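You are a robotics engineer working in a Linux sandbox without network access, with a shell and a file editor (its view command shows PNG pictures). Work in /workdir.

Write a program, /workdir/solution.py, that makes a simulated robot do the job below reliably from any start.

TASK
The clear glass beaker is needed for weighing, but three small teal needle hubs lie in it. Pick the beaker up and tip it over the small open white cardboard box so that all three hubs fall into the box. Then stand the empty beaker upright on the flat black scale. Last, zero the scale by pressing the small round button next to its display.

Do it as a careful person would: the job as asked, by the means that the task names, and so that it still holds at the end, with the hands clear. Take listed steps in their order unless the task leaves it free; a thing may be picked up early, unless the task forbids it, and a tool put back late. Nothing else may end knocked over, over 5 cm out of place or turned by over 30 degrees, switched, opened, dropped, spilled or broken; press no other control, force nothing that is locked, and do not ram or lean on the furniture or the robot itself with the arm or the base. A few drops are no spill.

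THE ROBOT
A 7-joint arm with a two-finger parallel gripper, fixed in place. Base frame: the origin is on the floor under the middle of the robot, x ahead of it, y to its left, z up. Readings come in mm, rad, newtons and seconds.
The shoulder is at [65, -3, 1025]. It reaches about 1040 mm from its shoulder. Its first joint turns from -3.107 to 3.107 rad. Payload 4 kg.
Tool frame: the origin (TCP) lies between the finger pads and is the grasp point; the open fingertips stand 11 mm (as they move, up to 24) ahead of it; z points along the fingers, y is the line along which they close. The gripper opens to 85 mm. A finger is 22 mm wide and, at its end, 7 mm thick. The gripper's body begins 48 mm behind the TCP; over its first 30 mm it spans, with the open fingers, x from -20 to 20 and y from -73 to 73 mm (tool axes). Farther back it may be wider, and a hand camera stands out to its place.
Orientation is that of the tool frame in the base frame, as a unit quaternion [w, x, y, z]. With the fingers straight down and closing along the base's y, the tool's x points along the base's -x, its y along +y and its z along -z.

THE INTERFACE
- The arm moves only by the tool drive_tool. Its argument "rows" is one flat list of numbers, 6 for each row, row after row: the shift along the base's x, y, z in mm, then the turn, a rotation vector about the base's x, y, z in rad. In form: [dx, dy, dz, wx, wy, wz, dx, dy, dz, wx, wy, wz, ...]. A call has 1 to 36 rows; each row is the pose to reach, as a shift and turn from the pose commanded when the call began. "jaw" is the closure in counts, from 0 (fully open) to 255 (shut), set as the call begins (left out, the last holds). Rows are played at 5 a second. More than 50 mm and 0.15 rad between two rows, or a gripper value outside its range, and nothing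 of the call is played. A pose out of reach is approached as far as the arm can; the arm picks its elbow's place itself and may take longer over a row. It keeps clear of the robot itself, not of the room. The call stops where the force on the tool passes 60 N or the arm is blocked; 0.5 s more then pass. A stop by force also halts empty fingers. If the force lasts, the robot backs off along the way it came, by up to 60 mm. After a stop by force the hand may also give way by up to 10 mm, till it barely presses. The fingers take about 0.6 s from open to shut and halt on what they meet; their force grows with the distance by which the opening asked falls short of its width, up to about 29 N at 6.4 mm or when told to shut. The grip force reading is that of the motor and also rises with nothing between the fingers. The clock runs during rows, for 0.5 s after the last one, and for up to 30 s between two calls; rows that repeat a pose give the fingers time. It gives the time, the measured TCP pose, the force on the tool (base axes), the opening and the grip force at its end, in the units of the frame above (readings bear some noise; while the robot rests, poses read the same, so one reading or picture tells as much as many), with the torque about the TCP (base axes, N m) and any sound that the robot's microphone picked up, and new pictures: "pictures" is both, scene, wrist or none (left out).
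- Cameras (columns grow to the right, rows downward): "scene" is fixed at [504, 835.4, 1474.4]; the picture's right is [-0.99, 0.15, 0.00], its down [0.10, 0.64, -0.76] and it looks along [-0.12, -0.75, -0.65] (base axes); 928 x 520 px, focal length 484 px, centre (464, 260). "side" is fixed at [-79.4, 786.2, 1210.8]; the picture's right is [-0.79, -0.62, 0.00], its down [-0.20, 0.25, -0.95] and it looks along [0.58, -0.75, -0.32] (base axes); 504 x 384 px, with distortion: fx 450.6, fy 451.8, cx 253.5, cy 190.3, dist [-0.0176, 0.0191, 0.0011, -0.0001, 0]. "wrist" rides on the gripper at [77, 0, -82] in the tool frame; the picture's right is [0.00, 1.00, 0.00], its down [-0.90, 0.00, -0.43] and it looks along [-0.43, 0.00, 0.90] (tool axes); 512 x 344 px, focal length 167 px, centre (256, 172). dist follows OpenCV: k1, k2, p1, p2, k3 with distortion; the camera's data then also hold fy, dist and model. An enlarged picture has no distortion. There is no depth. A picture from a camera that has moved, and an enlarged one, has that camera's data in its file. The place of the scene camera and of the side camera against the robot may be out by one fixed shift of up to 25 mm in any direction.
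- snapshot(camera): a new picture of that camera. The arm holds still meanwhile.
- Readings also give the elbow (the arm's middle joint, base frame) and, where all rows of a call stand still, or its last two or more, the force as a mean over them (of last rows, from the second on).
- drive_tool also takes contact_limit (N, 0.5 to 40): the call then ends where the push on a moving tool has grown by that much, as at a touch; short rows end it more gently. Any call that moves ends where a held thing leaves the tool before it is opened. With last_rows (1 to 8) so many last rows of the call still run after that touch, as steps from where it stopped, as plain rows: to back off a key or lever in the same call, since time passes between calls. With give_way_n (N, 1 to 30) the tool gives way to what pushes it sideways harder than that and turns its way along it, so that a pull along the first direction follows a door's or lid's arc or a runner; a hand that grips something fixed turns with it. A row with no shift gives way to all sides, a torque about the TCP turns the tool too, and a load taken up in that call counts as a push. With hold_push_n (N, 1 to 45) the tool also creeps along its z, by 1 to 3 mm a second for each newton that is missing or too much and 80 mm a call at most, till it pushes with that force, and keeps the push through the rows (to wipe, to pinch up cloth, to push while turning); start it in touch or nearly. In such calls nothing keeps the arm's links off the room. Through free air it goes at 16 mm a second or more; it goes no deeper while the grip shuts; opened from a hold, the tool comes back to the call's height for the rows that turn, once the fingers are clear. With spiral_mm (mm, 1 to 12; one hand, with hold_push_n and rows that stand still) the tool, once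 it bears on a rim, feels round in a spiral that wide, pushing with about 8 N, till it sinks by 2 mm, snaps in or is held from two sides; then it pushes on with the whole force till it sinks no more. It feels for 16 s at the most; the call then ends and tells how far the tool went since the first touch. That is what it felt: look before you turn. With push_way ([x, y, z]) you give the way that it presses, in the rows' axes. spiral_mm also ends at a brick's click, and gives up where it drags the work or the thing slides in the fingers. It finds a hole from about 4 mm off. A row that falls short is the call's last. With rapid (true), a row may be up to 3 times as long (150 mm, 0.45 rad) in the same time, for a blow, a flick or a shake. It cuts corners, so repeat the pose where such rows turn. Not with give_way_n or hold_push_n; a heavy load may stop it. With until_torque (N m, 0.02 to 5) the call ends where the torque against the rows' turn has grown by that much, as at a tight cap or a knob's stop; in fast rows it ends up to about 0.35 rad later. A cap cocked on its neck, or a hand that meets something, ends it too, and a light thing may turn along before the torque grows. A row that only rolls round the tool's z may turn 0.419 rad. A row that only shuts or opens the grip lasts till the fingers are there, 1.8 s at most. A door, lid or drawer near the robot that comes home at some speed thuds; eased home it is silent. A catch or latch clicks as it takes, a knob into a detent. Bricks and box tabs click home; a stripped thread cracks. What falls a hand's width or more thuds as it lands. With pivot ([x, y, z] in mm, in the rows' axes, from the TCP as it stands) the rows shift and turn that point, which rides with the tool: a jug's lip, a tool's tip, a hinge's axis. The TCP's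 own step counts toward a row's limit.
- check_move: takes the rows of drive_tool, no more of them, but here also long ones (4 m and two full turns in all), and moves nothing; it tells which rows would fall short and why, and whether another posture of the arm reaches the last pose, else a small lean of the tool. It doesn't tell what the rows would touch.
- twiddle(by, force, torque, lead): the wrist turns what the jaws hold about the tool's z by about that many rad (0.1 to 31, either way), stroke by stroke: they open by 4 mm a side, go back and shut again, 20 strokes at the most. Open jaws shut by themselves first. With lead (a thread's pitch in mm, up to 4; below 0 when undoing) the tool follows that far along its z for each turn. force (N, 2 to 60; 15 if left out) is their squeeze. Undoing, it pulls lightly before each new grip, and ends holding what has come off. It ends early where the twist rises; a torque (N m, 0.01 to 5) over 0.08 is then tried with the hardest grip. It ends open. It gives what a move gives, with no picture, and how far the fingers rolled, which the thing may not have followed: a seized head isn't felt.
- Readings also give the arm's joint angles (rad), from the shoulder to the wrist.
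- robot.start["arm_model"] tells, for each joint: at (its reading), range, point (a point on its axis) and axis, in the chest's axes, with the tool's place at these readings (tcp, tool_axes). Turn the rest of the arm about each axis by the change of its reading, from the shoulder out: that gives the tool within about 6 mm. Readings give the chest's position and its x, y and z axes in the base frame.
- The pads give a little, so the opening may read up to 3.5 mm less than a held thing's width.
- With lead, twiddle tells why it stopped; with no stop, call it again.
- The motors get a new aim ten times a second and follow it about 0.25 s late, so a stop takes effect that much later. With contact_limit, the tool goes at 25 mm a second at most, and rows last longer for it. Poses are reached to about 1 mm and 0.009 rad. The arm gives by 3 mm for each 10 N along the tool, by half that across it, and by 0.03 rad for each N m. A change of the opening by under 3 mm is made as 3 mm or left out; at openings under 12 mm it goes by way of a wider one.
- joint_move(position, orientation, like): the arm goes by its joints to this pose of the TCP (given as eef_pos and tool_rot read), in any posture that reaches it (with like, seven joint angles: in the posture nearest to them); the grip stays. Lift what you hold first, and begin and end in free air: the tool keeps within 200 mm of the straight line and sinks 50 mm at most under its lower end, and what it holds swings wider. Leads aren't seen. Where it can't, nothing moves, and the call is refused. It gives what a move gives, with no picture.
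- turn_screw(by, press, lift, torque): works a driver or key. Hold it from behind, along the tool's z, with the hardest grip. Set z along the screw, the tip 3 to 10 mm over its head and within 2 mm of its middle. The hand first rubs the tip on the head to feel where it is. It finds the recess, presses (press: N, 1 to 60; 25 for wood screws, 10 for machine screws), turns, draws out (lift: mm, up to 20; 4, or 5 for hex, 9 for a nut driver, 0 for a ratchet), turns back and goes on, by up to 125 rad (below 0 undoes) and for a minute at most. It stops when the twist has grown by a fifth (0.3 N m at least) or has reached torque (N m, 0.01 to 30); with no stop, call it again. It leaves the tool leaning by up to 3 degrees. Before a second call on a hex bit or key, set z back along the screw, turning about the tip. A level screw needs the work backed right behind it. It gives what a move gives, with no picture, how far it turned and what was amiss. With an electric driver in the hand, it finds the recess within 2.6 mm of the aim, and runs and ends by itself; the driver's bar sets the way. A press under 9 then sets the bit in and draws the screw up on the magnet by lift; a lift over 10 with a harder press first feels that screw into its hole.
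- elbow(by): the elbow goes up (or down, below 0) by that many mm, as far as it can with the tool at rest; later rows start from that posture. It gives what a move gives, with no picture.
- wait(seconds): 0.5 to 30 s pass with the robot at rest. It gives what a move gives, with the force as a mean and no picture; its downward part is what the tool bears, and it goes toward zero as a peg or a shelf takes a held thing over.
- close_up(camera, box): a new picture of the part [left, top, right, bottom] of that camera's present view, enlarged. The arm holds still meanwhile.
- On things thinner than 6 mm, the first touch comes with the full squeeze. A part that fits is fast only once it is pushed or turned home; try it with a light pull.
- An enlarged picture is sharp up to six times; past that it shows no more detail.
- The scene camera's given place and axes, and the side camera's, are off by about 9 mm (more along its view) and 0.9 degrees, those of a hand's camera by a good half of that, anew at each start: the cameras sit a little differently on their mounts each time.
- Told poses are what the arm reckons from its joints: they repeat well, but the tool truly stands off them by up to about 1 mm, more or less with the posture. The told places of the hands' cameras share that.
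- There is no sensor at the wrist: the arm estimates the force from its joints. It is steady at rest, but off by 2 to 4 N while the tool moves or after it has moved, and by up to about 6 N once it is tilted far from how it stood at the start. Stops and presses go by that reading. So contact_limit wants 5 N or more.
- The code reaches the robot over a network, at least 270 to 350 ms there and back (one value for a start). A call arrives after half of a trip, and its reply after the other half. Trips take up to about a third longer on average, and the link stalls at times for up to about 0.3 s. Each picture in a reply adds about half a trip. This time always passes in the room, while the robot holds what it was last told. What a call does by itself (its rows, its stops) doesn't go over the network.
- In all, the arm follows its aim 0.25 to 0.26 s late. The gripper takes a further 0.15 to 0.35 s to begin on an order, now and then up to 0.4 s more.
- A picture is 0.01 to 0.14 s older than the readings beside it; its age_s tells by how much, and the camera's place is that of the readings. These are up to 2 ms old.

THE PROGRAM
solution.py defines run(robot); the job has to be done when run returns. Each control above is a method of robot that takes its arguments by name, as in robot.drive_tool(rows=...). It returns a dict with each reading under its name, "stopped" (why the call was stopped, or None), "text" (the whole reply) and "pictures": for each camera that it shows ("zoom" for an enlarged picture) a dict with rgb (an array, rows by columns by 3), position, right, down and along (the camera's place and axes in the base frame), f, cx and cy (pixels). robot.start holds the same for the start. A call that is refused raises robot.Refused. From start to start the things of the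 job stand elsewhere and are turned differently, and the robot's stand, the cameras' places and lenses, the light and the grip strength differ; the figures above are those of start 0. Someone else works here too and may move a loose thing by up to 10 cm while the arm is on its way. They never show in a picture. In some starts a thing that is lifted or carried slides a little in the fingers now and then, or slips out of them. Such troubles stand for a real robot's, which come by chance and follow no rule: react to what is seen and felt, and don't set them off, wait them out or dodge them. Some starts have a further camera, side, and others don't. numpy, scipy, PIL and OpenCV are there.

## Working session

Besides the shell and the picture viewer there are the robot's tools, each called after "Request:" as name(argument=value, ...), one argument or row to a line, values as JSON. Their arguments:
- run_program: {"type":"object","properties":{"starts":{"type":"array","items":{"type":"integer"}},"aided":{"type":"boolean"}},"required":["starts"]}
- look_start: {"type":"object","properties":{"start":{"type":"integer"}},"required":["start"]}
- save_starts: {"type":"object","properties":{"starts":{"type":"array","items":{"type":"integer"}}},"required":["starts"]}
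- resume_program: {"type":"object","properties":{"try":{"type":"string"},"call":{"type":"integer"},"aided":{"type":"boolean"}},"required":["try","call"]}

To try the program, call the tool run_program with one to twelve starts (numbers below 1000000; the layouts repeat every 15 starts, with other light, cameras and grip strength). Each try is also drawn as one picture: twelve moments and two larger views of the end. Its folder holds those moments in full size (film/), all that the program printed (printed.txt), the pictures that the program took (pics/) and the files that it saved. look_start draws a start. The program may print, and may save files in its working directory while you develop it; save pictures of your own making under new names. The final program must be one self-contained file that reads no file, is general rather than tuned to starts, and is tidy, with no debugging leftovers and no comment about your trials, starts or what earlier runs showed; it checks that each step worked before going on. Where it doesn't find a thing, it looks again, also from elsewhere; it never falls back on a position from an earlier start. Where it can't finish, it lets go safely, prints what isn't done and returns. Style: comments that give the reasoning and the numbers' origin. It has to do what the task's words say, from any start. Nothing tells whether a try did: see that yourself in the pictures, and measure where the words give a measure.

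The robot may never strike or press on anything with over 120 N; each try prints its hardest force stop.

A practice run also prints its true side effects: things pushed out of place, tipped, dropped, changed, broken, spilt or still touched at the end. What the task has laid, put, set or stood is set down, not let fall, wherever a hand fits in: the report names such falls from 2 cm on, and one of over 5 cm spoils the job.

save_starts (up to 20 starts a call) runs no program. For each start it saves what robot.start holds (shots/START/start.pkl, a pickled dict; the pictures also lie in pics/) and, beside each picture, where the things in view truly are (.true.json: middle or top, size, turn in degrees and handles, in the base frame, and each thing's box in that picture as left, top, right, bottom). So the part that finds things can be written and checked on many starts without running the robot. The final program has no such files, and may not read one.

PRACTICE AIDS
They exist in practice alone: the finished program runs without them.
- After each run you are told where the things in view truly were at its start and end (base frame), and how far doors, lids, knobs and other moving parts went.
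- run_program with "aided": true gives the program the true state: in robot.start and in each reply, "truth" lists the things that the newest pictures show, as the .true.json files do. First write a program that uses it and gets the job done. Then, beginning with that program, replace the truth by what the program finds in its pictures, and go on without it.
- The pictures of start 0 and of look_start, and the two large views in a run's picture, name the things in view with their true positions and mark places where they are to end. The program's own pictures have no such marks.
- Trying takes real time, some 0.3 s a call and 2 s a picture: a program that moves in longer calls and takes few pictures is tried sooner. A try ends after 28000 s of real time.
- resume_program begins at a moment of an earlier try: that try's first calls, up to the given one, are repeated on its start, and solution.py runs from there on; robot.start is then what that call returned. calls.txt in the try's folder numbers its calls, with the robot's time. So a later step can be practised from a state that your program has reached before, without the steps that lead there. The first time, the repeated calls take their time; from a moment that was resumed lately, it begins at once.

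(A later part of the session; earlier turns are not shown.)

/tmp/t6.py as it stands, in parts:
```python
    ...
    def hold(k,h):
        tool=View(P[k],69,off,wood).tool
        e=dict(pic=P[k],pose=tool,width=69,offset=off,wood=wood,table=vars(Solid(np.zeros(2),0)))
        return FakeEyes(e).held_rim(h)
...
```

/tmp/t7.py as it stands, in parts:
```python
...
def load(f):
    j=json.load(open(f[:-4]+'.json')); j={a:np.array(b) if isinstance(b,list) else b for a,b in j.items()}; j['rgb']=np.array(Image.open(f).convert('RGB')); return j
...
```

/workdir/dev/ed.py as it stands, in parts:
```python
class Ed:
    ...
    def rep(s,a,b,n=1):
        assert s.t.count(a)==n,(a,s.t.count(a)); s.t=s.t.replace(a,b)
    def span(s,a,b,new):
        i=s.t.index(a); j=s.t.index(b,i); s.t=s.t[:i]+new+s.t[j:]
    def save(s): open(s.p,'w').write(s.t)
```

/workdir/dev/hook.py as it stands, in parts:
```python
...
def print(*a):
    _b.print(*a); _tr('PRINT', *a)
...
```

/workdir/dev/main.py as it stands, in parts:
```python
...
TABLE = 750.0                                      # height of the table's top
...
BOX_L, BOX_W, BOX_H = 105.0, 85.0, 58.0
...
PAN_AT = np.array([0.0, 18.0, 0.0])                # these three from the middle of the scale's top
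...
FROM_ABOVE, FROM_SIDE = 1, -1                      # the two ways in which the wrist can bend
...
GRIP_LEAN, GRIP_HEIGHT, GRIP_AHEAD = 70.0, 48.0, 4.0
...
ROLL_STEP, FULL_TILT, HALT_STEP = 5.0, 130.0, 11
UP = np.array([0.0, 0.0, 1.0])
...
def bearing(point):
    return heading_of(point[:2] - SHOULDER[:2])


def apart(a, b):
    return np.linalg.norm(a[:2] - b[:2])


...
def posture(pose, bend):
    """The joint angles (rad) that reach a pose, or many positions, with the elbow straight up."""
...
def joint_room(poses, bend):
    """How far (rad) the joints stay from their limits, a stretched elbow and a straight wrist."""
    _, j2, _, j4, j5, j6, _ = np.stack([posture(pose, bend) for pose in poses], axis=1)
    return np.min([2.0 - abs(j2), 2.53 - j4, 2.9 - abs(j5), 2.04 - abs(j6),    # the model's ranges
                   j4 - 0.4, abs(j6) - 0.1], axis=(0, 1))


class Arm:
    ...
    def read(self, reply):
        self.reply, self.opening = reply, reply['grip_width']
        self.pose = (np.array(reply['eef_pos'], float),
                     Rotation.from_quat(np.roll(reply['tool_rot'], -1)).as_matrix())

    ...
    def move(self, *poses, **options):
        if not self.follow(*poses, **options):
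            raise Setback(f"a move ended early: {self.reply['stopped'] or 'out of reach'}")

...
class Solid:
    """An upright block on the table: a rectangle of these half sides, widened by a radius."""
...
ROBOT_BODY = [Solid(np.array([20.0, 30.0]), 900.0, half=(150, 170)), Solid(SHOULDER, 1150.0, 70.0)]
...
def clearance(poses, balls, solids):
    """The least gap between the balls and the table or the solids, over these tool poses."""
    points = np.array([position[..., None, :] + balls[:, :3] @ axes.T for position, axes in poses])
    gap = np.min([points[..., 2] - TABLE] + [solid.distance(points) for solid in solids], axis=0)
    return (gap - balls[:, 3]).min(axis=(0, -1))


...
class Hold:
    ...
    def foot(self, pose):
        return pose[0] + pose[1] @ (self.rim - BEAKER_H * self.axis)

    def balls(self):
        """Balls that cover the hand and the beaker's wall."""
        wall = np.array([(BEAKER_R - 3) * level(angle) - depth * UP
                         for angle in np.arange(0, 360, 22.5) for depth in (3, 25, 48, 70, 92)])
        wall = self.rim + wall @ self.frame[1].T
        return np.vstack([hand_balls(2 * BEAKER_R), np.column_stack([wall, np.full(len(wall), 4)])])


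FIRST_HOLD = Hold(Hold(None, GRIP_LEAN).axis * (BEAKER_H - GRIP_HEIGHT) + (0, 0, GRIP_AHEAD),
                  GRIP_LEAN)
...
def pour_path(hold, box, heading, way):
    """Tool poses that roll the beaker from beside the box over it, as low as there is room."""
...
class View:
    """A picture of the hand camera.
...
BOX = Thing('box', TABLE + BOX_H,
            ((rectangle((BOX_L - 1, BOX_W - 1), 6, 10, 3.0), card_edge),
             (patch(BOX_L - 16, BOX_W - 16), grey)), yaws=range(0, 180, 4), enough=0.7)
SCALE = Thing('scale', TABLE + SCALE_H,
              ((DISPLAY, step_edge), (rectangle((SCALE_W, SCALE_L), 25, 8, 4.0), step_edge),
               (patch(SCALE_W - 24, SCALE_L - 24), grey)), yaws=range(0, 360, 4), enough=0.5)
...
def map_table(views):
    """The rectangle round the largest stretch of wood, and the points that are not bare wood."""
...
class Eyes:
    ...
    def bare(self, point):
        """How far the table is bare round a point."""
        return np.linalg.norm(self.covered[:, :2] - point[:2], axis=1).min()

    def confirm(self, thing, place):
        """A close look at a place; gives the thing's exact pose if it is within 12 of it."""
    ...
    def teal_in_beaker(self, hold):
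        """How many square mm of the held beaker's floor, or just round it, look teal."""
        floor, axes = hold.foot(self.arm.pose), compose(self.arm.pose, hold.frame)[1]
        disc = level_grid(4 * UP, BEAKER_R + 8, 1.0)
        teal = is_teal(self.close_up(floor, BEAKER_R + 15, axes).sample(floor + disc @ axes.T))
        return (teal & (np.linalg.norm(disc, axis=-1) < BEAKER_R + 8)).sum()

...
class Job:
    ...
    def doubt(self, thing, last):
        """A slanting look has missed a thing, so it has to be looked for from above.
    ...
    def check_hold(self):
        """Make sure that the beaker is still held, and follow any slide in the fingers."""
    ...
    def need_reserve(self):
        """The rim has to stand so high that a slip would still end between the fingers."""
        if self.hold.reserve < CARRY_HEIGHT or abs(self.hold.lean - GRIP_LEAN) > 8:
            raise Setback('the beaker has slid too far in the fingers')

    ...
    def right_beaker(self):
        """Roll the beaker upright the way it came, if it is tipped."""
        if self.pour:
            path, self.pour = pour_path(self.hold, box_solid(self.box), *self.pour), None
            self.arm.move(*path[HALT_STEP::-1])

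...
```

```bash
cd /workdir && sed -n 830,1240p dev/main.py
```

```text
        """How far the table is bare round a point."""
        return np.linalg.norm(self.covered[:, :2] - point[:2], axis=1).min()

    def confirm(self, thing, place):
        """A close look at a place; gives the thing's exact pose if it is within 12 of it."""
        view = self.close_up(np.append(place[:2], thing.top), thing.radius + 15)
        found = search([view], thing, place, 12, self.table)
        if not found or found[0].score < thing.enough:
            return None

        def pose_of(_, numbers):
            return np.append(numbers[:2], thing.top), turn('z', numbers[2])
        x, y, yaw = refine([view], *thing.parts[0], pose_of, (*found[0].place[:2], found[0].yaw), 3)
        return Sighting(np.array([x, y, thing.top]), yaw, found[0].score)

    def find(self, thing, place):
        """Look, from where the hand is, for a thing at its last place and then round about it."""
        seen = self.confirm(thing, place)
        if not seen:
            wide = self.close_up(np.append(place[:2], thing.top), NUDGE + thing.radius)
            for guess in search([wide], thing, place, NUDGE, self.table)[:2]:
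                seen = seen or self.confirm(thing, guess.place)
        return seen

    def held_rim(self, hold):
        """The hold as the camera sees it, searched round the last one; None if it is unclear."""
        rim, axes = compose(self.arm.pose, hold.frame)
        # A rim that has come nearer to the camera needs the wider picture.
        for margin in (18, 40):
            seen, share = fit_hold(self.close_up(rim, BEAKER_R + margin, axes), hold)
            if share > 0.55:
                return seen
        return None

    def teal_in_beaker(self, hold):
        """How many square mm of the held beaker's floor, or just round it, look teal."""
        floor, axes = hold.foot(self.arm.pose), compose(self.arm.pose, hold.frame)[1]
        disc = level_grid(4 * UP, BEAKER_R + 8, 1.0)
        teal = is_teal(self.close_up(floor, BEAKER_R + 15, axes).sample(floor + disc @ axes.T))
        return (teal & (np.linalg.norm(disc, axis=-1) < BEAKER_R + 8)).sum()

    def wood_under_beaker(self, hold):
        """Whether wood shows through the far half of the floor; the walls mirror it in any case."""
        floor, axes = hold.foot(self.arm.pose), compose(self.arm.pose, hold.frame)[1]
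        points = level_grid(np.array([16.0, 0.0, 0.0]), 14, 2.0) @ axes.T + floor
        view = self.close_up(floor, BEAKER_R + 15, axes)
        return np.nanmedian(warmth(view.sample(points))) > -0.15

    def teal_at_box(self, box):
        """How many square mm look teal in the box, and on the table round it."""
        view = self.close_up(box.place - BOX_H * UP, 130)
        area = level_grid(np.append(box.place[:2], TABLE + 3), 130, 1.0)
        teal = is_teal(view.sample(area))
        # What is seen through the box's mouth lies in it.
        rays = area - view.position
        mouth = view.position + rays * (BOX.top - view.position[2]) / rays[..., 2:]
        inside = box_solid(box).distance(mouth) < 2
        return (teal & inside).sum(), (teal & ~inside).sum()

    def display_is_zero(self, scale):
        """Whether the first figure on the display is a 0; None if it can't be read."""
        view = self.close_up(scale.point(DISPLAY_AT), 40)
        cell = 0.25
        x, y = np.meshgrid(np.arange(-27, 27, cell), np.arange(10.5, -10.5, -cell))
        points = scale.place + (DISPLAY_AT + np.dstack([x, y, 0 * x])) @ turn('z', scale.yaw).T
        if not view.shows(points).all():
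            return None
        # Strokes are 2 wide, so what is darker than its surroundings within 4 is ink, in glare too.
        ink = cv2.morphologyEx(view.sample(points).mean(-1), cv2.MORPH_BLACKHAT, np.ones((17, 17)))
        if np.percentile(ink, 97) < 0.15:
            return None
        mask = np.uint8(ink > np.percentile(ink, 97) / 2)
        contours, links = cv2.findContours(mask, cv2.RETR_CCOMP, cv2.CHAIN_APPROX_SIMPLE)
        boxes = [cv2.boundingRect(contour) for contour in contours]
        figures = [k for k, box in enumerate(boxes) if links[0, k, 3] < 0 and box[3] * cell > 8]
        if not figures:
            return None
        # The hole of a 0 is nearly as tall as the figure; those of 6, 8 and 9 are under half.
        first = min(figures, key=lambda k: boxes[k][0])
        holes = [box for k, box in enumerate(boxes) if links[0, k, 3] == first]
        return any(hole[3] > 0.6 * boxes[first][3] for hole in holes)


# ------------------------------------------------------------------------------------- the job

def box_solid(box):
    return Solid(box.place, BOX.top, half=(BOX_L / 2, BOX_W / 2), yaw=box.yaw)


def scale_solid(scale):
    return Solid(scale.place, SCALE.top, half=(SCALE_W / 2, SCALE_L / 2), yaw=scale.yaw)


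class Job:
    def __init__(self, robot):
        self.arm = Arm(robot)
        self.eyes = Eyes(self.arm)
        self.beaker = self.box = self.scale = None   # where each was last seen standing
        self.tall = {}                               # solids round the bottle and the bin
        self.doubted = []                            # places where a slanting look missed a thing
        self.hold = None                             # set while the beaker is in the hand
        self.first_seen = None                       # the hold as it looked right after gripping
        self.trail = []                              # its stances since it could last be stood down
        self.pour = None                             # the pour's plan, while it is tipped
        self.emptied = self.hubs_in_box = self.placed = self.zeroed = False

    def solids(self, with_box=True, with_scale=True):
        solids = sum(self.tall.values(), ROBOT_BODY)
        return solids + [box_solid(self.box)] * with_box + [scale_solid(self.scale)] * with_scale

    def beaker_foot(self):
        return self.beaker.place - BEAKER_H * UP

    def beaker_on_pan(self):
        """Standing at the scale's height, and within 35 of the pan's middle, wholly on it."""
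        rim = self.beaker.place
        return rim[2] > BEAKER.top and apart(rim, self.scale.point(PAN_AT)) < 35

    # Finding things

    def inspect(self, thing, near, tries=2):
        """Look down on a place for a thing, if need be from another side."""
        for pose in list(look_poses(np.append(near[:2], thing.top)))[:tries]:
            self.arm.travel(pose, FROM_ABOVE)
            seen = self.eyes.find(thing, near)
            if seen:
                return seen
        return None

    def locate(self, thing, views):
        for guess in search(views, thing, WORK_MIDDLE, WORK_HALF, self.eyes.table):
            seen = self.inspect(thing, guess.place)
            if seen:
                return seen
        return None

    def look_round(self, stations):
        self.arm.jaw(0)
        views = self.eyes.survey(stations)
        for thing, shape in TALL_THINGS:
            # An obstacle that isn't there does less harm than one that is missed: a guess will do.
            # The close look does without the bin's slot, which the flap hides from above.
            for guess in search(views, thing, WORK_MIDDLE, WORK_HALF, self.eyes.table)[:1]:
                seen = self.inspect(replace(thing, parts=thing.parts[:2]), guess.place)
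                place = (seen or guess).place
                self.tall[thing.name] = [Solid(place, TABLE + top, radius) for top, radius in shape]
        self.scale = self.locate(SCALE, views)
        self.box = self.locate(BOX, views)
        self.beaker = self.locate(BEAKER, views)
        if self.emptied and self.scale and not self.beaker:
            self.beaker = self.inspect(BEAKER_ON_SCALE, self.scale.place, tries=4)
        for thing, seen in ((SCALE, self.scale), (BOX, self.box), (BEAKER, self.beaker)):
            if not seen:
                raise Setback(f'the {thing.name} was not found standing on the table')

    def doubt(self, thing, last):
        """A slanting look has missed a thing, so it has to be looked for from above.

        If that was done already and found it in this same place, the clearer view is believed.
        """
        if not any(apart(last.place, place) < 8 for place in self.doubted):
            self.doubted.append(last.place)
            raise Setback(f'the {thing.name} is not seen where it stood')
        return last

    # Handling the beaker

    def check_beaker(self, within):
        """Look at the standing beaker again, and make sure that it is still where it was."""
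        last = self.beaker.place
        looks = BEAKER_ON_SCALE if last[2] > BEAKER.top else BEAKER_FROM_SIDE
        seen = self.eyes.confirm(looks, last)
        still_there = seen and apart(seen.place, last) <= within
        self.beaker = seen if still_there else self.doubt(BEAKER, self.beaker)

    def reach_for_beaker(self):
        """Bring the open fingers round the beaker, looking anew at each stage of the way."""
        heading = plan_side_approach(self.beaker_foot(), FIRST_HOLD, self.solids())

        def grip():
            return FIRST_HOLD.upright(self.beaker_foot(), heading)
        back = backed_off(grip())
        self.arm.travel(raised(back, HIGH - back[0][2]), FROM_SIDE)
        # Up to 15 is corrected on the way; in the end the open fingers leave 7 on either side.
        self.arm.move(raised(back, 75))
        self.check_beaker(15)
        self.arm.move(backed_off(grip()))
        self.check_beaker(15)
        self.arm.move(backed_off(grip()), grip(), step=10)
        self.check_beaker(5)

    def pick_up(self):
        self.reach_for_beaker()
        self.arm.jaw(255)
        if not self.arm.holds_beaker():
            raise Setback('the fingers did not close on the beaker')
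        self.hold = FIRST_HOLD
        self.first_seen = self.eyes.held_rim(FIRST_HOLD) or FIRST_HOLD
        self.trail = [np.append(self.beaker_foot() + CARRY_HEIGHT * UP, self.arm.heading)]
        self.go_through(self.trail)
        self.check_hold()

    def check_hold(self):
        """Make sure that the beaker is still held, and follow any slide in the fingers."""
        if not self.arm.holds_beaker():
            raise Setback('the beaker has slipped out of the fingers')
        # The spout and the flared lip skew the fit a little, so only its changes count.
        rim_error = self.first_seen.rim - FIRST_HOLD.rim
        lean_error = self.first_seen.lean - FIRST_HOLD.lean
        seen = self.eyes.held_rim(Hold(self.hold.rim + rim_error, self.hold.lean + lean_error))
        if seen:
            hold = Hold(seen.rim - rim_error, seen.lean - lean_error)
            shift, tilt = np.linalg.norm(hold.rim - self.hold.rim), abs(hold.lean - self.hold.lean)
            if shift > 2 or tilt > 2.5:              # less is the fit's own scatter
                self.hold = hold

    def need_reserve(self):
        """The rim has to stand so high that a slip would still end between the fingers."""
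        if self.hold.reserve < CARRY_HEIGHT or abs(self.hold.lean - GRIP_LEAN) > 8:
            raise Setback('the beaker has slid too far in the fingers')

    def go_through(self, stances):
        self.arm.move(*(self.hold.upright(stance[:3], stance[3]) for stance in stances), step=20)

    def carry_to(self, foot, heading):
        """Carry the upright beaker there in legs, with a look at its hold after each."""
        self.need_reserve()
        route = plan_carry(self.hold, self.trail[-1], np.append(foot, heading),
                           self.solids(with_scale=False), self.eyes.table)
        scale, first = scale_solid(self.scale), 0
        for last, stance in enumerate(route):
            # A leg has five steps, but one at the scale's edge, which a slid beaker would push.
            ground = np.append(stance[:2], TABLE)
            at_scale = 0 < scale.distance(ground) < BEAKER_R + 35
            if last - first == 5 or at_scale or stance is route[-1]:
                self.need_reserve()
                self.go_through(route[first:last + 1])
                self.trail, first = self.trail + route[first + 1:last + 1], last
                room, gap = side_room(ground, stance[3], self.hold, self.solids())
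                if self.eyes.bare(ground) > BEAKER_R + 15 and room > 0.05 and gap > 10:
                    self.trail = [stance]
                    self.beaker = replace(self.beaker, place=ground + BEAKER_H * UP)
                self.check_hold()

    def right_beaker(self):
        """Roll the beaker upright the way it came, if it is tipped."""
        if self.pour:
            path, self.pour = pour_path(self.hold, box_solid(self.box), *self.pour), None
            self.arm.move(*path[HALT_STEP::-1])

    def set_down(self, height):
        """Lower the beaker till it bears on what is under it, let go and draw the hand back."""
        for _ in range(6):
            above = self.hold.foot(self.arm.aim)[2]
            # 6 N is just over the force reading's error. The move ends 12 under the table's top.
            self.arm.follow(raised(self.arm.aim, TABLE - 12 - above), step=2.5, contact_limit=6)
            reached = self.hold.foot(self.arm.pose)[2]
            # A touch at another height than expected has to come twice to be believed.
            if abs(reached - height) < 4 or above - reached < 2 or not self.arm.holds_beaker():
                break
        self.arm.jaw(0)
        self.hold = None
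        self.arm.move(backed_off(self.arm.aim), step=15)

    def let_go(self):
        """Free the hand and lift it clear. A held beaker goes back to the last spot with room."""
        if self.hold and self.arm.holds_beaker():
            try:
                self.right_beaker()
                self.go_through(self.trail[::-1])
            except Setback as why:
                print(f'The beaker could not be brought back: {why}.')
        if self.hold and self.arm.holds_beaker():
            self.set_down(self.beaker_foot()[2])
        else:
            self.hold = self.pour = None
            self.arm.jaw(0)
            if (self.beaker and self.arm.bend == FROM_SIDE
                    and apart(self.arm.aim[0], self.beaker.place) < 25):
                self.arm.follow(backed_off(self.arm.aim), step=15)
        self.arm.rise_to(HIGH)

    # The steps of the task

    def tip_over_box(self):
        box = box_solid(self.box)
        self.need_reserve()
        heading, way = plan_pour(self.hold, box, self.solids(with_box=False), self.trail[-1],
                                 self.scale.point(PAN_AT), self.eyes.bare)
        self.carry_to(self.hold.foot(pour_path(self.hold, box, heading, way)[0]), heading)
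        self.need_reserve()
        self.arm.move(*pour_path(self.hold, box, heading, way)[:HALT_STEP + 1])
        self.pour = heading, way
        self.check_hold()
        self.need_reserve()
        # From this close only a part of the box shows: enough to see that it is still there.
        if not self.eyes.confirm(replace(BOX, enough=0.5), self.box.place):
            self.doubt(BOX, self.box)
        before = self.eyes.teal_in_beaker(self.hold)
        # Slowly (12 a second), so that the hubs drop from the lip and are not flung.
        path = pour_path(self.hold, box, heading, way)[HALT_STEP:]
        self.arm.move(*path, swing=0.05)
        self.arm.read(self.arm.robot.wait(seconds=1.0))
        self.arm.move(*path[::-1])
        self.check_hold()
        tipped = self.eyes.teal_in_beaker(self.hold)
        self.right_beaker()
        self.check_hold()
        # A hub shows both tipped and upright, unlike something teal behind the glass. One that is
        # left would be a third of the teal seen before.
        left = min(tipped, self.eyes.teal_in_beaker(self.hold))
        self.emptied = left < max(0.12 * before, 15)

    def empty_beaker(self):
        for _ in range(3):
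            self.tip_over_box()
            if self.emptied:
                return
        raise Setback('the beaker could not be emptied over the box')

    def stand_on_scale(self):
        pan = self.scale.point(PAN_AT)
        heading = plan_side_approach(pan, self.hold, self.solids())
        above = np.append(pan[:2], TABLE + CARRY_HEIGHT)
        self.carry_to(above, heading)
        if self.eyes.wood_under_beaker(self.hold):
            self.doubt(SCALE, self.scale)
        self.arm.move(self.hold.upright(above, heading))
        self.set_down(pan[2])
        seen = self.eyes.find(BEAKER_ON_SCALE, pan) or self.inspect(BEAKER_ON_SCALE, pan, tries=4)
        if not seen:
            raise Setback('the beaker is not seen upright on the scale')
        self.beaker = seen

    def check_box(self):
        self.box = self.inspect(BOX, self.box.place) or self.box
        inside, outside = self.eyes.teal_at_box(self.box)
        # With its blurred edge a hub covers 50 square mm on end and 130 lying. None is left in the
        # beaker, so it remains to see enough teal inside for three, and none outside.
        self.hubs_in_box = inside >= 150 and outside < 50

    def read_scale(self):
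        """Find the scale anew; tells whether it shows zero, or None if glare hides the figures."""
        display, found = self.scale.point(DISPLAY_AT), False
        for pose in look_poses(display):
            self.arm.travel(pose, FROM_ABOVE)
            seen = self.eyes.find(SCALE, self.scale.place)
            if seen:
                self.scale, found = seen, True
                zero = self.eyes.display_is_zero(seen)
                if zero is not None:
                    return zero
        if not found:
            raise Setback('the scale is no longer seen where it stood')
        return None

    def zero_scale(self):
        self.arm.jaw(255)
        self.read_scale()
        self.placed = self.beaker_on_pan()
        if not self.placed:
            raise Setback('the beaker does not stand on the middle of the pan')
        # A key takes 3 to 40 N: begin gently, and press harder only if it has not worked.
        for force in (6, 15, 30, 40):
            button = self.scale.point(BUTTON_AT)
            beaker = Solid(self.beaker.place, self.beaker.place[2], BEAKER_R + 5)
            touch = button + SHUT_TIP * UP, plan_press(button, sum(self.tall.values(), [beaker]))
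            high = raised(touch, HIGH - touch[0][2])
            self.arm.travel(high, FROM_ABOVE)
            self.arm.move(raised(touch, 8))
            # The key goes 2 deep, and the arm gives by 3 for each 10 N.
            self.arm.follow(raised(touch, -6 - 0.3 * force), step=1.5, contact_limit=force)
            clicked = 'click' in self.arm.reply['text']
            self.arm.move(high)
            zero = self.read_scale()
            if zero or (zero is None and clicked):
                self.zeroed = True
                return
        raise Setback('the scale does not show zero')

    def do(self, stations):
        """Do whatever is left of the task, beginning with a look at the whole table."""
        self.look_round(stations)
        if not self.beaker_on_pan():
            self.pick_up()
            if not self.emptied:
                self.empty_beaker()
            self.stand_on_scale()
        self.check_box()
        self.zero_scale()


def run(robot):
    job = Job(robot)
    for attempt in range(10):
        try:
            job.do(SURVEYS[attempt % 2])
            break
        except (Setback, robot.Refused) as why:
            print(f'Setback: {why}.')
        try:
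            job.let_go()
        except (Setback, robot.Refused) as why:
            print(f'While letting go: {why}.')
    for step, done in (('empty the beaker', job.emptied),
                       ('get all three hubs into the box', job.hubs_in_box),
                       ('stand the beaker on the scale', job.placed),
                       ('zero the scale', job.zeroed)):
        print('Done:' if done else 'Not done:', step)
```

```bash
cd /workdir && cat dev/ed.py; cat /tmp/p2.py; cat /tmp/p3.py; cat dev/hook.py; cat dev/summ.sh
```

```text
class Ed:
    def __init__(s,p='/workdir/dev/main.py'): s.p=p; s.t=open(p).read()
    def rep(s,a,b,n=1):
        assert s.t.count(a)==n,(a,s.t.count(a)); s.t=s.t.replace(a,b)
    def span(s,a,b,new):
        i=s.t.index(a); j=s.t.index(b,i); s.t=s.t[:i]+new+s.t[j:]
    def save(s): open(s.p,'w').write(s.t)
import sys; sys.path.insert(0,'/workdir/dev')
import pickle,cv2,numpy as np,time
from main import *
np.set_printoptions(suppress=True,precision=0,linewidth=200)
LAY=pickle.load(open('/workdir/dev/layouts.pkl','rb'))
ims=[]
def px(p): u=(np.array(p[:2])-(180,-290))*0.42; return int(u[1]),int(u[0])
for n,l in LAY.items():
    T=l['T']; P=lambda k:np.array(T[k]['centre'],float)
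    views=[View(p,85,l['offset'],l['wood']) for p in l['wide']]
    table,cov=map_table(views); bare=lambda p:np.linalg.norm(cov[:,:2]-p[:2],axis=1).min()
    tall=[Solid(P('sharps bin'),TABLE+170,75),Solid(P('alcohol bottle'),TABLE+120,31),Solid(P('alcohol bottle'),TABLE+151,17)]+ROBOT_BODY
    box=Solid(P('needle box'),BOX.top,half=(BOX_L/2,BOX_W/2),yaw=T['needle box']['yaw'])
    scale=Solid(P('kitchen scale'),SCALE.top,half=(85,110)); H=FIRST_HOLD
    foot=np.append(P('lab beaker')[:2],TABLE); pan=P('kitchen scale')+PAN_AT+9*UP
    h0=plan_side_approach(foot,H,tall+[box,scale]); h2=plan_side_approach(pan,H,tall+[box,scale])
    t=time.time(); plan=plan_pour(H,box,tall+[scale],foot,pan,bare); t1=time.time()-t
    path=pour_path(H,box,*plan); s1=np.append(H.foot(path[0]),plan[0])
    t=time.time(); r1=plan_carry(H,np.append(foot+20*UP,h0),s1,tall+[box],table); t2=time.time()-t
    r2=plan_carry(H,s1,np.append(pan+17*UP,h2),tall+[box],table)
    im=np.full((340,370,3),230,np.uint8)
    for c in cov: cv2.circle(im,px(c),2,(150,150,150),-1)
    o=''
    for r,col in ((r1,(0,0,255)),(r2,(255,0,0))):
        poses=[H.upright(s[:3],s[3]) for s in r]
        fine=[q for a,b in zip(poses,poses[1:]) for q in between(a,b,8,0.03)]
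        o+=f' | n {len(r)} zmax {max(s[2] for s in r)-TABLE:.0f} gap {clearance(fine,H.balls(),tall+[box]):.0f} room {joint_room(fine,FROM_SIDE):.2f}'
        for k,s in enumerate(r):
            cv2.circle(im,px(s),2,col,-1)
            if k%3==0 or k==len(r)-1: cv2.line(im,px(s),px(s[:3]-290*level(s[3])),col,1)
    cv2.circle(im,px(s1),15,(0,150,0),1); cv2.circle(im,px(foot),15,(0,0,0),1)
    cv2.putText(im,str(n),(3,20),0,0.7,(0,150,0),2); ims.append(im)
    print(n,f'h {h0:.0f} {plan[0]:.0f}/{plan[1]} {h2:.0f} bare {bare(s1):.0f} pourgap {clearance(path,H.balls(),tall+[scale]):.0f} room {joint_room(path,FROM_SIDE):.2f}',o,f't {t1:.1f} {t2:.1f}')
cv2.imwrite('/tmp/a.png',np.vstack([np.hstack(ims[k:k+5]) for k in (0,5,10)]))
import sys; sys.path.insert(0,'/workdir/dev')
import pickle,numpy as np
from main import *
np.set_printoptions(suppress=True,precision=2,linewidth=200)
LAY=pickle.load(open('/workdir/dev/layouts.pkl','rb'))
for n,h in ((4,41),(12,46),(3,82),(6,29)):
    T=LAY[n]['T']; box=Solid(np.array(T['needle box']['centre']),BOX.top,half=(BOX_L/2,BOX_W/2),yaw=T['needle box']['yaw'])
    path=pour_path(FIRST_HOLD,box,h,1)
    print(n,len(path),posture(path[0],-1),posture(path[-1],-1),'old',round(posture(path[0],-1)[6]-np.radians(5*(len(path)-1)),2))
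    if n in(4,12):
      for off in range(-75,91,15):
        o=[]
        for way in(-1,1):
            p=pour_path(FIRST_HOLD,box,bearing(box.place)+off,way); j7=np.unwrap([posture(q,-1)[6] for q in p])
            o.append(f'way {way} j7 {j7[0]:.2f}->{j7[-1]:.2f} room {joint_room(p,-1):.2f} foot {FIRST_HOLD.foot(p[0])[:2].round()}')
        print('  ',off,*o)


# ======================= development hook (not part of the final program)
import builtins as _b, pickle as _pk, sys as _sys, time as _t
np.set_printoptions(suppress=True, precision=1, linewidth=200)
_LOG = []; _T = {}
def _tr(*a):
    with open('trace.txt', 'a') as f: _b.print(*a, file=f)
def print(*a):
    _b.print(*a); _tr('PRINT', *a)
def _who():
    f = _sys._getframe(2); names = []
    while f:
        if not f.f_code.co_name.startswith(('_', '<')) and f.f_code.co_name not in ('run', 'do', 'picture', 'close_up', 'follow', 'move'): names.append(f.f_code.co_name)
        if f.f_code.co_name == 'run': break
        f = f.f_back
    return '/'.join(names[::-1])
_NAMES = dict(beaker='lab beaker', box='needle box', scale='kitchen scale', bottle='alcohol bottle', bin='sharps bin')
class _Spy:
    def __init__(s, r): s._r = r; s.start = r.start; s.Refused = r.Refused; s.n = 0
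    def __getattr__(s, k):
        def _call(**kw):
            r = getattr(s._r, k)(**kw); s.n += 1
            for t in r.get('truth') or []: _T[t['name']] = t
            if k == 'close_up':
                a = _JOB[0].arm; e = _JOB[0].eyes
                _LOG.append(dict(tag=_who(), pic=r['pictures']['zoom'], truth=r.get('truth'), pose=a.pose, width=a.opening, offset=e.offset, wood=e.wood, table=e.table and vars(e.table), n=s.n, hold=_JOB[0].hold and vars(_JOB[0].hold)))
            else:
                snd = [l for l in r['text'].split('\n') if 'click' in l or 'thud' in l]
                _tr(f'  {s.n} {k} {_who()}', np.round(r['eef_pos']), r['wrist_force'], r['grip_width'], r['time'], (r['stopped'] or '')[:90], snd or '')
            return r
        return _call
def _wrap(cls, name, show):
    f = getattr(cls, name)
    def _g(*a, **k):
        r = f(*a, **k); _tr(f'{name} [{len(_LOG) - 1}]', show(r, *a)); return r
    setattr(cls, name, _g)
def _err(thing, place):
    t = _T.get(_NAMES[thing.name]); return f"err {place[:2] - t['centre'][:2]}" if t else ''
_search = search
def search(views, thing, near, half, table):
    r = _search(views, thing, near, half, table)
    _tr(f'    search {thing.name} {half}', [(np.round(s.place[:2]).tolist(), round(float(s.score), 2)) for s in r]); return r
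_wrap(Eyes, 'confirm', lambda r, e, thing, place: f'{thing.name} ' + (f'{r.place} yaw {r.yaw:.1f} score {r.score:.2f} {_err(thing, r.place)}' if r else f'NONE at {place}'))
def _held(r, e, hold):
    if r is None: return 'NONE'
    t = _T.get('lab beaker'); p, R = e.arm.pose
    return f'{r.rim} lean {r.lean:.1f}' + (f" true centre in tool {R.T @ (t['centre'] - p)} tilt {t['tilt']}" if t else '')
_wrap(Eyes, 'held_rim', _held)
for _n in ('wood_under_beaker', 'teal_in_beaker', 'teal_at_box', 'display_is_zero'): _wrap(Eyes, _n, lambda r, *a: r)
_wrap(Eyes, 'survey', lambda r, e, st: f'offset {e.offset} wood {e.wood}')
_TEST = None
def _once(name, before=None, after=None):
    f = getattr(Job, name); used = []
    def _g(s, *a, **k):
        first = not used; used.append(1)
        if first and before: before(s)
        r = f(s, *a, **k)
        if first and after: after(s)
        return r
    setattr(Job, name, _g)
def _shift(what, by):
    def _f(s):
        t = getattr(s, what); v = by(s) if callable(by) else np.array([*by, 0.0])
        setattr(s, what, Sighting(t.place + v, t.yaw, t.score)); _tr('FAKE', what, v)
    return _f
if _TEST == 'beaker+box':
    _once('pick_up', before=_shift('beaker', (55, -45))); _once('empty_beaker', before=_shift('box', (-45, -50)))
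if _TEST == 'scale':
    _once('stand_on_scale', before=_shift('scale', lambda s: turn('z', s.scale.yaw) @ (36.0, 25, 0)))
if _TEST == 'slip':
    _once('check_hold', before=lambda s: (s.arm.jaw(0), s.arm.jaw(0)))
_JOB = []; _init = Job.__init__
def _init2(s, robot): _JOB[:] = [s]; _init(s, robot)
Job.__init__ = _init2
_run = run
def run(robot):
    _LOG.clear(); _T.clear(); t = _t.process_time()
    try: _run(_Spy(robot))
    finally:
        _pk.dump(_LOG, open('log.pkl', 'wb')); _tr('cpu', _t.process_time() - t, 'pictures', len(_LOG))
#!/bin/bash
# one compact block per run: prints, lowest scores, teal numbers
for d in $(ls -d /workdir/runs/$1_start* | sort -t t -k3 -n); do
python3 - "$d" <<'P'
import sys,re
d=sys.argv[1]; t=open(d+'/trace.txt').read()
sc={}
for m in re.finditer(r'^confirm \[\d+\] (\w+) (NONE|.*score (\S+))',t,re.M): sc.setdefault(m[1],[]).append('X' if m[2]=='NONE' else m[3][1:] if m[3][0]=='0' else '1')
held=[(float(m[1]),float(m[2])) if m[1] else None for m in re.finditer(r'^held_rim \[\d+\] (?:\[ *(\S+) .*?lean (\S+)|NONE)',t,re.M)]
print(d.split('/')[-1],' '.join(k[:3]+':'+','.join(v) for k,v in sc.items()))
print('   hold',' '.join('None' if h is None else f'{h[0]:.0f}/{h[1]:.0f}' for h in held),'teal',re.findall(r'teal_in_beaker \S+ (\d+)',t),re.findall(r'int64\((\d+)\)',t),'disp',re.findall(r'display_is_zero \S+ (\w+)',t),'clicks',t.count('click'),'thud' if 'thud' in t else '')
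for l in re.findall(r'^PRINT (.*)',t,re.M):
    if not l.startswith('Done'): print('   !',l[:150])
P
done
```

```bash
cd /workdir && python3 - <<'E'
import sys; sys.path.insert(0,'dev')
from ed import Ed
e=Ed()
e.span("            # The last joint ends at 3.05 rad;","            gap = clearance(path, hold.balls(), solids)",
"""            # The roll winds up the last joint, whose range ends at 3.05 rad.
            last_joint = np.unwrap([posture(pose, FROM_SIDE)[6] for pose in path])
            room = min(joint_room(path, FROM_SIDE), 3.05 - np.abs(last_joint).max())
""")
e.rep("abs(self.hold.lean - GRIP_LEAN) > 8","abs(self.hold.lean - GRIP_LEAN) > 15")
e.span("        self.need_reserve()\n        self.arm.move(*pour_path(self.hold, box, heading, way)[:HALT_STEP + 1])","    def empty_beaker",
'''        self.need_reserve()
        before = self.eyes.teal_in_beaker(self.hold)
        self.arm.move(*pour_path(self.hold, box, heading, way)[:HALT_STEP + 1])
        self.pour = heading, way
        self.check_hold()
        self.need_reserve()
        # From this close only a part of the box shows: enough to see that it is still there.
        if not self.eyes.confirm(replace(BOX, enough=0.5), self.box.place):
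            self.doubt(BOX, self.box)
        # Slowly (12 a second), so that the hubs drop from the lip and are not flung.
        path = pour_path(self.hold, box, heading, way)[HALT_STEP:]
        self.arm.move(*path, swing=0.05)
        self.arm.read(self.arm.robot.wait(seconds=1.0))
        self.arm.move(*path[::-1])
        self.check_hold()
        self.right_beaker()
        self.check_hold()
        # Hubs are counted upright, with only the table behind the glass. One that is left would
        # be a third of the teal seen before.
        self.emptied = self.eyes.teal_in_beaker(self.hold) < max(0.12 * before, 15)

''')
e.save()
E
bash dev/summ.sh 027; python3 /tmp/p2.py; python3 /tmp/p3.py
```

```text
027_start3 bin:.77 bot:.95 sca:.96,.91,.90 box:1,.88,1 bea:.81,.92,.69,.72,.73
   hold 43/68 43/68 43/68 43/67 43/67 43/67 43/67 43/66 44/64 44/62 43/67 43/68 43/68 teal ['468', '250', '0'] ['245', '0'] disp ['False', 'True'] clicks 1 
027_start4 bin:.79,.80,.78,.79,.80 bot:.88,.88,.88,.90,.88 sca:1,1,1,.98,.99,.92,.92 box:1,.73,1,.69,1,.67,1,.66,1,.70,1 bea:.81,.89,.73,.80,.80,.92,.67,.77,.81,.93,.66,.68,.87,.85,.64,.76,.90,.96,.65,.69,.74
   hold 44/68 44/68 44/68 44/66 44/67 44/66 46/69 46/68 46/69 45/68 45/68 45/68 45/68 44/68 45/68 45/68 45/68 45/68 45/68 45/68 45/68 45/68 45/68 45/68 45/69 45/68 45/68 45/68 45/68 44/68 44/68 teal ['284', '0', '0', '0', '0', '0', '0'] ['367', '0'] disp ['False', 'True'] clicks 1 
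   ! Setback: a move ended early: out of reach.
   ! Setback: a move ended early: out of reach.
   ! Setback: a move ended early: out of reach.
   ! Setback: a move ended early: out of reach.
027_start6 bin:.79 bot:.80 sca:1,.96,.96 box:1,.70,1 bea:.86,.96,.90,.84,.95
   hold 43/68 43/68 43/68 43/68 43/67 43/68 43/68 43/67 43/68 43/68 43/68 43/67 43/67 43/68 teal ['307', '0', '0'] ['272', '0'] disp ['False', 'True'] clicks 1 
027_start417 bin:.81,.81,.79,.81,.81,.83,.81 bot:.89,.87,.86,.89,.87,.89,.88 sca:1,1,1,1,1,1,1,.91,.91 box:1,.74,1,.74,1,.73,1,.73,1,.71,1,.79,1,.80,1 bea:.76,.89,.78,.80,.71,.77,.87,.74,.83,.79,.83,.72,.77,.76,.84,.69,.95,.73,.87,.67,.82,.80,.79,.73,.69,.74,.81,.81,.83
   hold 43/68 43/68 42/67 42/65 42/67 41/66 43/68 43/68 42/65 42/66 42/66 42/65 43/68 43/67 40/65 40/65 40/65 40/65 43/68 43/67 40/65 37/62 37/62 34/62 44/68 44/68 44/67 42/65 38/62 38/62 43/68 43/68 43/67 44/68 44/68 43/67 43/68 43/68 43/67 43/68 44/68 43/67 43/67 44/68 44/67 43/66 43/62 43/69 42/66 teal ['288', '0', '0', '0', '0', '0', '0', '0', '0'] ['324', '0'] disp ['False', 'True'] clicks 1 
   ! Setback: a move ended early: out of reach.
   ! Setback: a move ended early: out of reach.
   ! Setback: a move ended early: out of reach.
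   ! Setback: a move ended early: out of reach.
   ! Setback: a move ended early: out of reach.
   ! Setback: a move ended early: out of reach.
0 h -73 -23/1 17 bare 72 pourgap 34 room 0.29  | n 12 zmax 35 gap 21 room 0.22 | n 20 zmax 35 gap 22 room 0.18 t 0.4 1.5
1 h -52 -40/1 17 bare 70 pourgap 29 room 0.42  | n 13 zmax 35 gap 21 room 0.30 | n 21 zmax 35 gap 25 room 0.18 t 0.4 1.4
2 h -55 15/1 18 bare 84 pourgap 34 room 0.58  | n 10 zmax 35 gap 21 room 0.25 | n 20 zmax 35 gap 29 room 0.13 t 0.4 1.3
3 h 47 52/-1 17 bare 91 pourgap 34 room 0.41  | n 5 zmax 35 gap 22 room 0.66 | n 30 zmax 35 gap 23 room 0.10 t 0.4 1.3
4 h -60 11/1 15 bare 82 pourgap 34 room 0.40  | n 12 zmax 35 gap 21 room 0.13 | n 23 zmax 35 gap 27 room 0.19 t 0.4 1.4
5 h -28 4/-1 18 bare 69 pourgap 34 room 0.48  | n 9 zmax 35 gap 21 room 0.13 | n 23 zmax 35 gap 21 room 0.11 t 0.4 1.3
6 h -50 -1/1 25 bare 19 pourgap 34 room 0.63  | n 14 zmax 35 gap 22 room 0.28 | n 25 zmax 35 gap 28 room 0.21 t 0.4 1.3
7 h -69 -6/1 8 bare 99 pourgap 34 room 0.29  | n 13 zmax 35 gap 21 room 0.11 | n 24 zmax 35 gap 21 room 0.14 t 0.4 1.3
8 h -32 -24/1 15 bare 89 pourgap 34 room 0.10  | n 4 zmax 35 gap 21 room 0.30 | n 20 zmax 35 gap 24 room 0.19 t 0.4 1.3
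9 h -55 -19/1 15 bare 84 pourgap 34 room 0.28  | n 11 zmax 35 gap 22 room 0.30 | n 22 zmax 35 gap 27 room 0.19 t 0.4 1.3
10 h -58 -1/1 25 bare 83 pourgap 34 room 0.42  | n 11 zmax 35 gap 21 room 0.22 | n 20 zmax 35 gap 28 room 0.21 t 0.4 1.3
11 h -37 -29/1 8 bare 77 pourgap 34 room 0.30  | n 5 zmax 35 gap 22 room 0.37 | n 21 zmax 35 gap 26 room 0.17 t 0.4 1.4
12 h -72 -29/1 8 bare 90 pourgap 34 room 0.30  | n 12 zmax 35 gap 21 room 0.23 | n 21 zmax 35 gap 26 room 0.17 t 0.4 1.3
13 h -68 -14/1 8 bare 83 pourgap 34 room 0.42  | n 10 zmax 35 gap 21 room 0.20 | n 22 zmax 35 gap 26 room 0.17 t 0.4 1.3
14 h -18 70/-1 17 bare 71 pourgap 34 room 0.52  | n 10 zmax 35 gap 19 room 0.43 | n 28 zmax 35 gap 20 room 0.15 t 0.4 1.3
4 31 [-0.38  1.   -0.    2.02  1.14 -1.17 -0.11] [-0.45  0.99 -0.    1.64  1.4  -1.07  3.13] old -2.73
   -75 way -1 j7 0.52->3.53 room 0.56 foot [602. -76.] way 1 j7 1.42->-1.60 room -0.40 foot [864. -28.]
   -60 way -1 j7 0.32->3.36 room 0.72 foot [ 613. -110.] way 1 j7 1.29->-1.78 room -0.05 foot [853.   6.]
   -45 way -1 j7 0.11->3.15 room 0.50 foot [ 632. -139.] way 1 j7 0.92->-2.00 room 0.62 foot [834.  35.]
   -30 way -1 j7 0.00->2.92 room 0.39 foot [ 658. -162.] way 1 j7 0.59->-2.24 room 0.75 foot [808.  58.]
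   -15 way -1 j7 0.00->2.74 room 0.40 foot [ 689. -178.] way 1 j7 0.27->-2.46 room 0.59 foot [777.  74.]
   0 way -1 j7 -0.06->2.61 room 0.51 foot [ 723. -185.] way 1 j7 0.06->-2.61 room 0.51 foot [743.  81.]
   15 way -1 j7 -0.27->2.46 room 0.59 foot [ 757. -183.] way 1 j7 -0.00->-2.74 room 0.40 foot [709.  79.]
   30 way -1 j7 -0.59->2.24 room 0.75 foot [ 791. -172.] way 1 j7 -0.00->-2.92 room 0.39 foot [675.  68.]
   45 way -1 j7 -0.92->2.00 room 0.62 foot [ 820. -153.] way 1 j7 -0.11->-3.15 room 0.50 foot [646.  49.]
   60 way -1 j7 -1.29->1.78 room -0.05 foot [ 843. -127.] way 1 j7 -0.32->-3.36 room 0.72 foot [623.  23.]
   75 way -1 j7 -1.42->1.60 room -0.40 foot [859. -96.] way 1 j7 -0.52->-3.53 room 0.56 foot [607.  -8.]
   90 way -1 j7 -1.35->1.24 room -0.40 foot [866. -62.] way 1 j7 -0.66->-3.74 room 0.06 foot [600. -42.]
12 31 [-0.77  1.   -0.    2.09  1.59 -1.22 -0.06] [-0.73  0.97 -0.    1.7   1.7  -1.24 -3.12] old -2.68
   -75 way -1 j7 0.30->3.28 room 0.61 foot [ 496. -141.] way 1 j7 1.16->-1.87 room 0.03 foot [ 762. -135.]
   -60 way -1 j7 0.07->3.12 room 0.45 foot [ 501. -176.] way 1 j7 0.89->-2.03 room 0.61 foot [ 757. -100.]
   -45 way -1 j7 -0.16->2.92 room 0.23 foot [ 515. -207.] way 1 j7 0.64->-2.23 room 0.69 foot [743. -69.]
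   -30 way -1 j7 -0.19->2.72 room 0.11 foot [ 537. -234.] way 1 j7 0.36->-2.45 room 0.47 foot [721. -42.]
   -15 way -1 j7 -0.02->2.62 room 0.13 foot [ 565. -255.] way 1 j7 0.10->-2.60 room 0.30 foot [693. -21.]
   0 way -1 j7 0.05->2.62 room 0.22 foot [ 598. -267.] way 1 j7 -0.05->-2.62 room 0.22 foot [660.  -9.]
   15 way -1 j7 -0.10->2.60 room 0.30 foot [ 632. -271.] way 1 j7 0.02->-2.62 room 0.13 foot [626.  -5.]
   30 way -1 j7 -0.36->2.45 room 0.47 foot [ 667. -266.] way 1 j7 0.19->-2.72 room 0.11 foot [591. -10.]
   45 way -1 j7 -0.64->2.23 room 0.69 foot [ 698. -252.] way 1 j7 0.16->-2.92 room 0.23 foot [560. -24.]
   60 way -1 j7 -0.89->2.03 room 0.61 foot [ 725. -230.] way 1 j7 -0.07->-3.12 room 0.45 foot [533. -46.]
   75 way -1 j7 -1.16->1.87 room 0.03 foot [ 746. -202.] way 1 j7 -0.30->-3.28 room 0.61 foot [512. -74.]
   90 way -1 j7 -1.32->1.75 room -0.40 foot [ 758. -169.] way 1 j7 -0.45->-3.39 room 0.37 foot [ 500. -107.]
3 31 [-0.59  1.   -0.    2.07  2.04 -1.26 -0.07] [-0.44  0.96 -0.    1.74  1.99 -1.38 -3.05] old -2.69
6 31 [-0.08  1.03 -0.    1.82  0.68 -0.99 -0.19] [-0.25  1.03 -0.    1.51  1.05 -0.84  3.12] old -2.81
```

View /tmp/a.png

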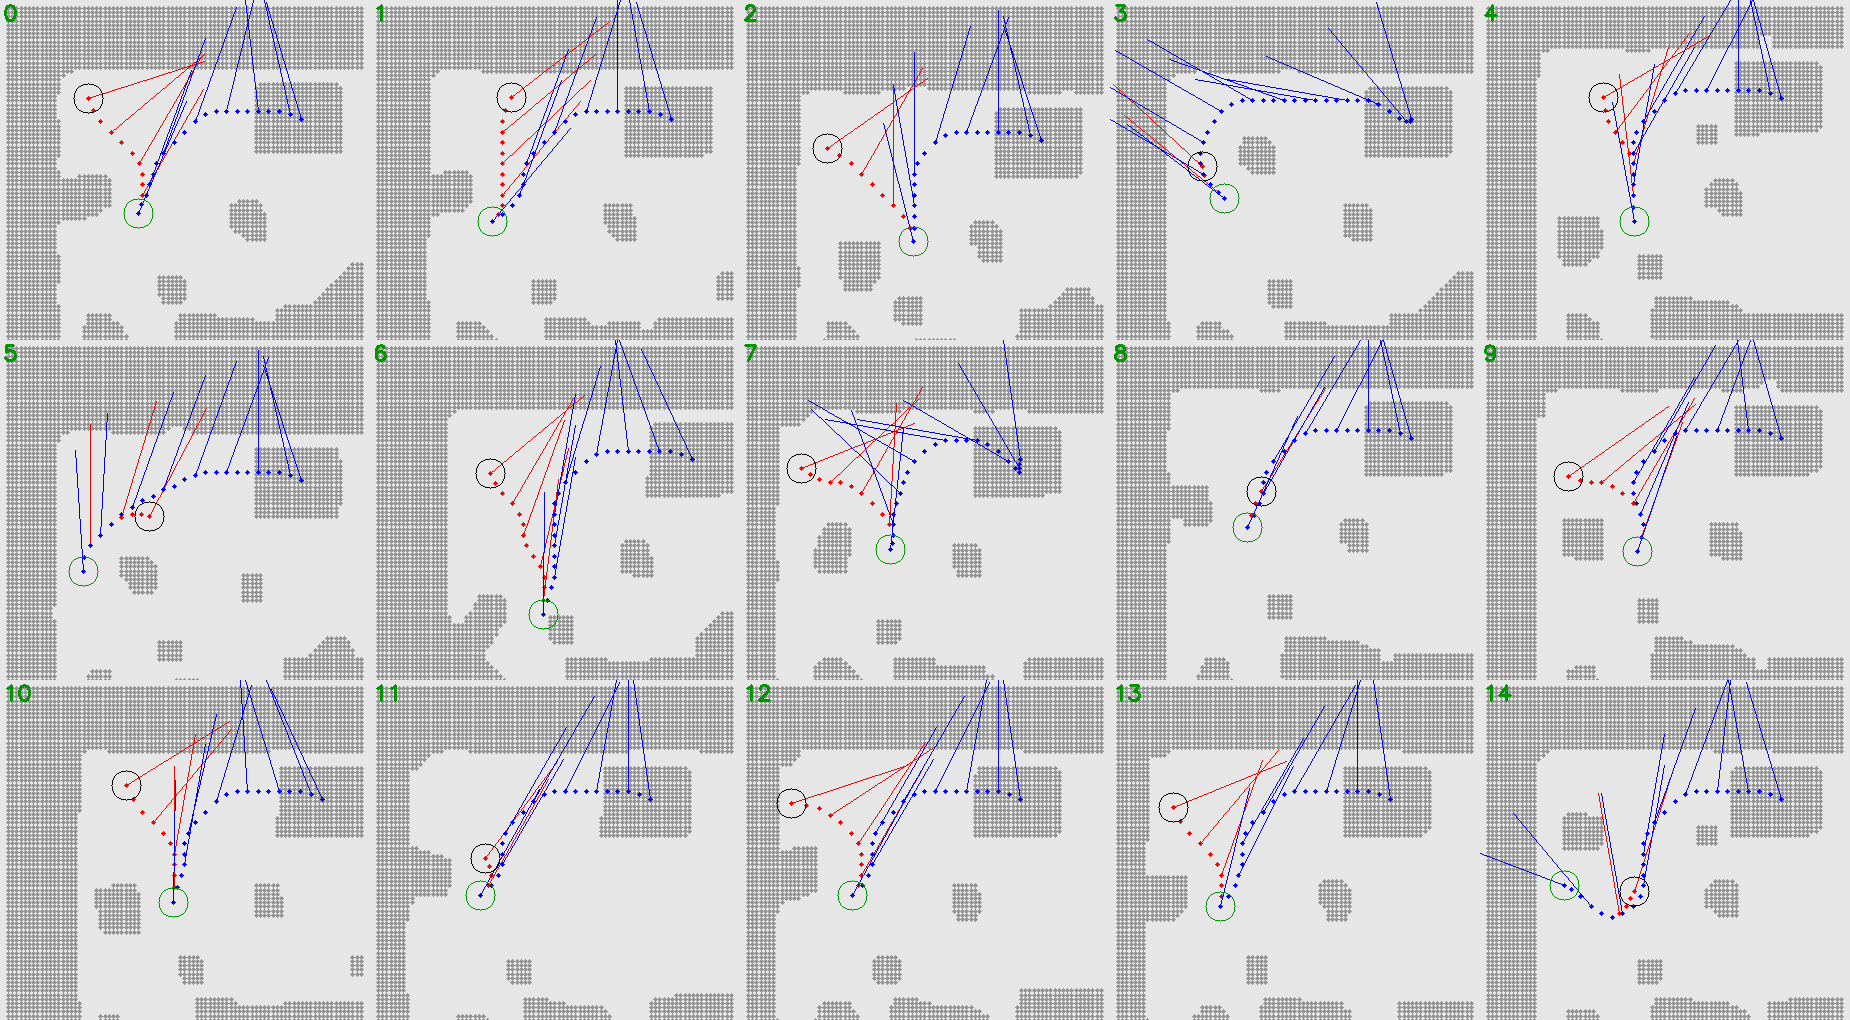

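```bash
cd /workdir && cat > /tmp/p4.py <<'E'
import sys; sys.path.insert(0,'/workdir/dev')
import pickle,cv2,numpy as np,time
from main import *
np.set_printoptions(suppress=True,precision=0,linewidth=200)
LAY=pickle.load(open('/workdir/dev/layouts.pkl','rb'))
for k,t in LAY[6]['T'].items(): print(k,t['centre'],t.get('size'))
for n in (6,3,5,14,8):
    l=LAY[n]
    T=l['T']; P=lambda k:np.array(T[k]['centre'],float)
    views=[View(p,85,l['offset'],l['wood']) for p in l['wide']]
    table,cov=map_table(views); bare=lambda p:np.linalg.norm(cov[:,:2]-p[:2],axis=1).min()
    tall=[Solid(P('sharps bin'),TABLE+170,75),Solid(P('alcohol bottle'),TABLE+120,31),Solid(P('alcohol bottle'),TABLE+151,17)]+ROBOT_BODY
    box=Solid(P('needle box'),BOX.top,half=(BOX_L/2,BOX_W/2),yaw=T['needle box']['yaw'])
    scale=Solid(P('kitchen scale'),SCALE.top,half=(85,110)); H=FIRST_HOLD
    foot0=np.append(P('lab beaker')[:2],TABLE); pan=P('kitchen scale')+PAN_AT+9*UP
    print('layout',n,'box',box.place)
    out=[]
    for off in np.arange(-75,91,15.):
        for way in(-1,1):
            path=pour_path(H,box,bearing(box.place)+off,way)
            j7=np.abs(np.unwrap([posture(p,-1)[6] for p in path])).max()
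            jr=joint_room(path,-1); room=min(jr,3.05-j7); gap=clearance(path,H.balls(),tall+[scale]); foot=H.foot(path[0])
            if room>0.05 and gap>8:
                wr=apart(foot0,foot)+apart(foot,pan)
                out.append((min(gap,30)+60*min(room,.4)+.3*min(bare(foot),60)-.03*wr,f'off {off} way {way} jr {jr:.2f} j7 {j7:.2f} gap {gap:.0f} bare {bare(foot):.0f} wr {wr:.0f} foot {foot}'))
    for s,o in sorted(out)[::-1][:6]: print(f'   {s:.1f}',o)
E
python3 /tmp/p4.py
```

```text
lab beaker [498.0, -2.0, 797.0] [75.0, 71.0, 95.0]
needle box [831.0, -11.0, 779.0] [105.0, 85.0, 58.0]Traceback (most recent call last):
  File "/tmp/p4.py", line 6, in <module>
    for k,t in LAY[6]['T'].items(): print(k,t['centre'],t.get('size'))
                                            ~^^^^^^^^^^
KeyError: 'centre'
```

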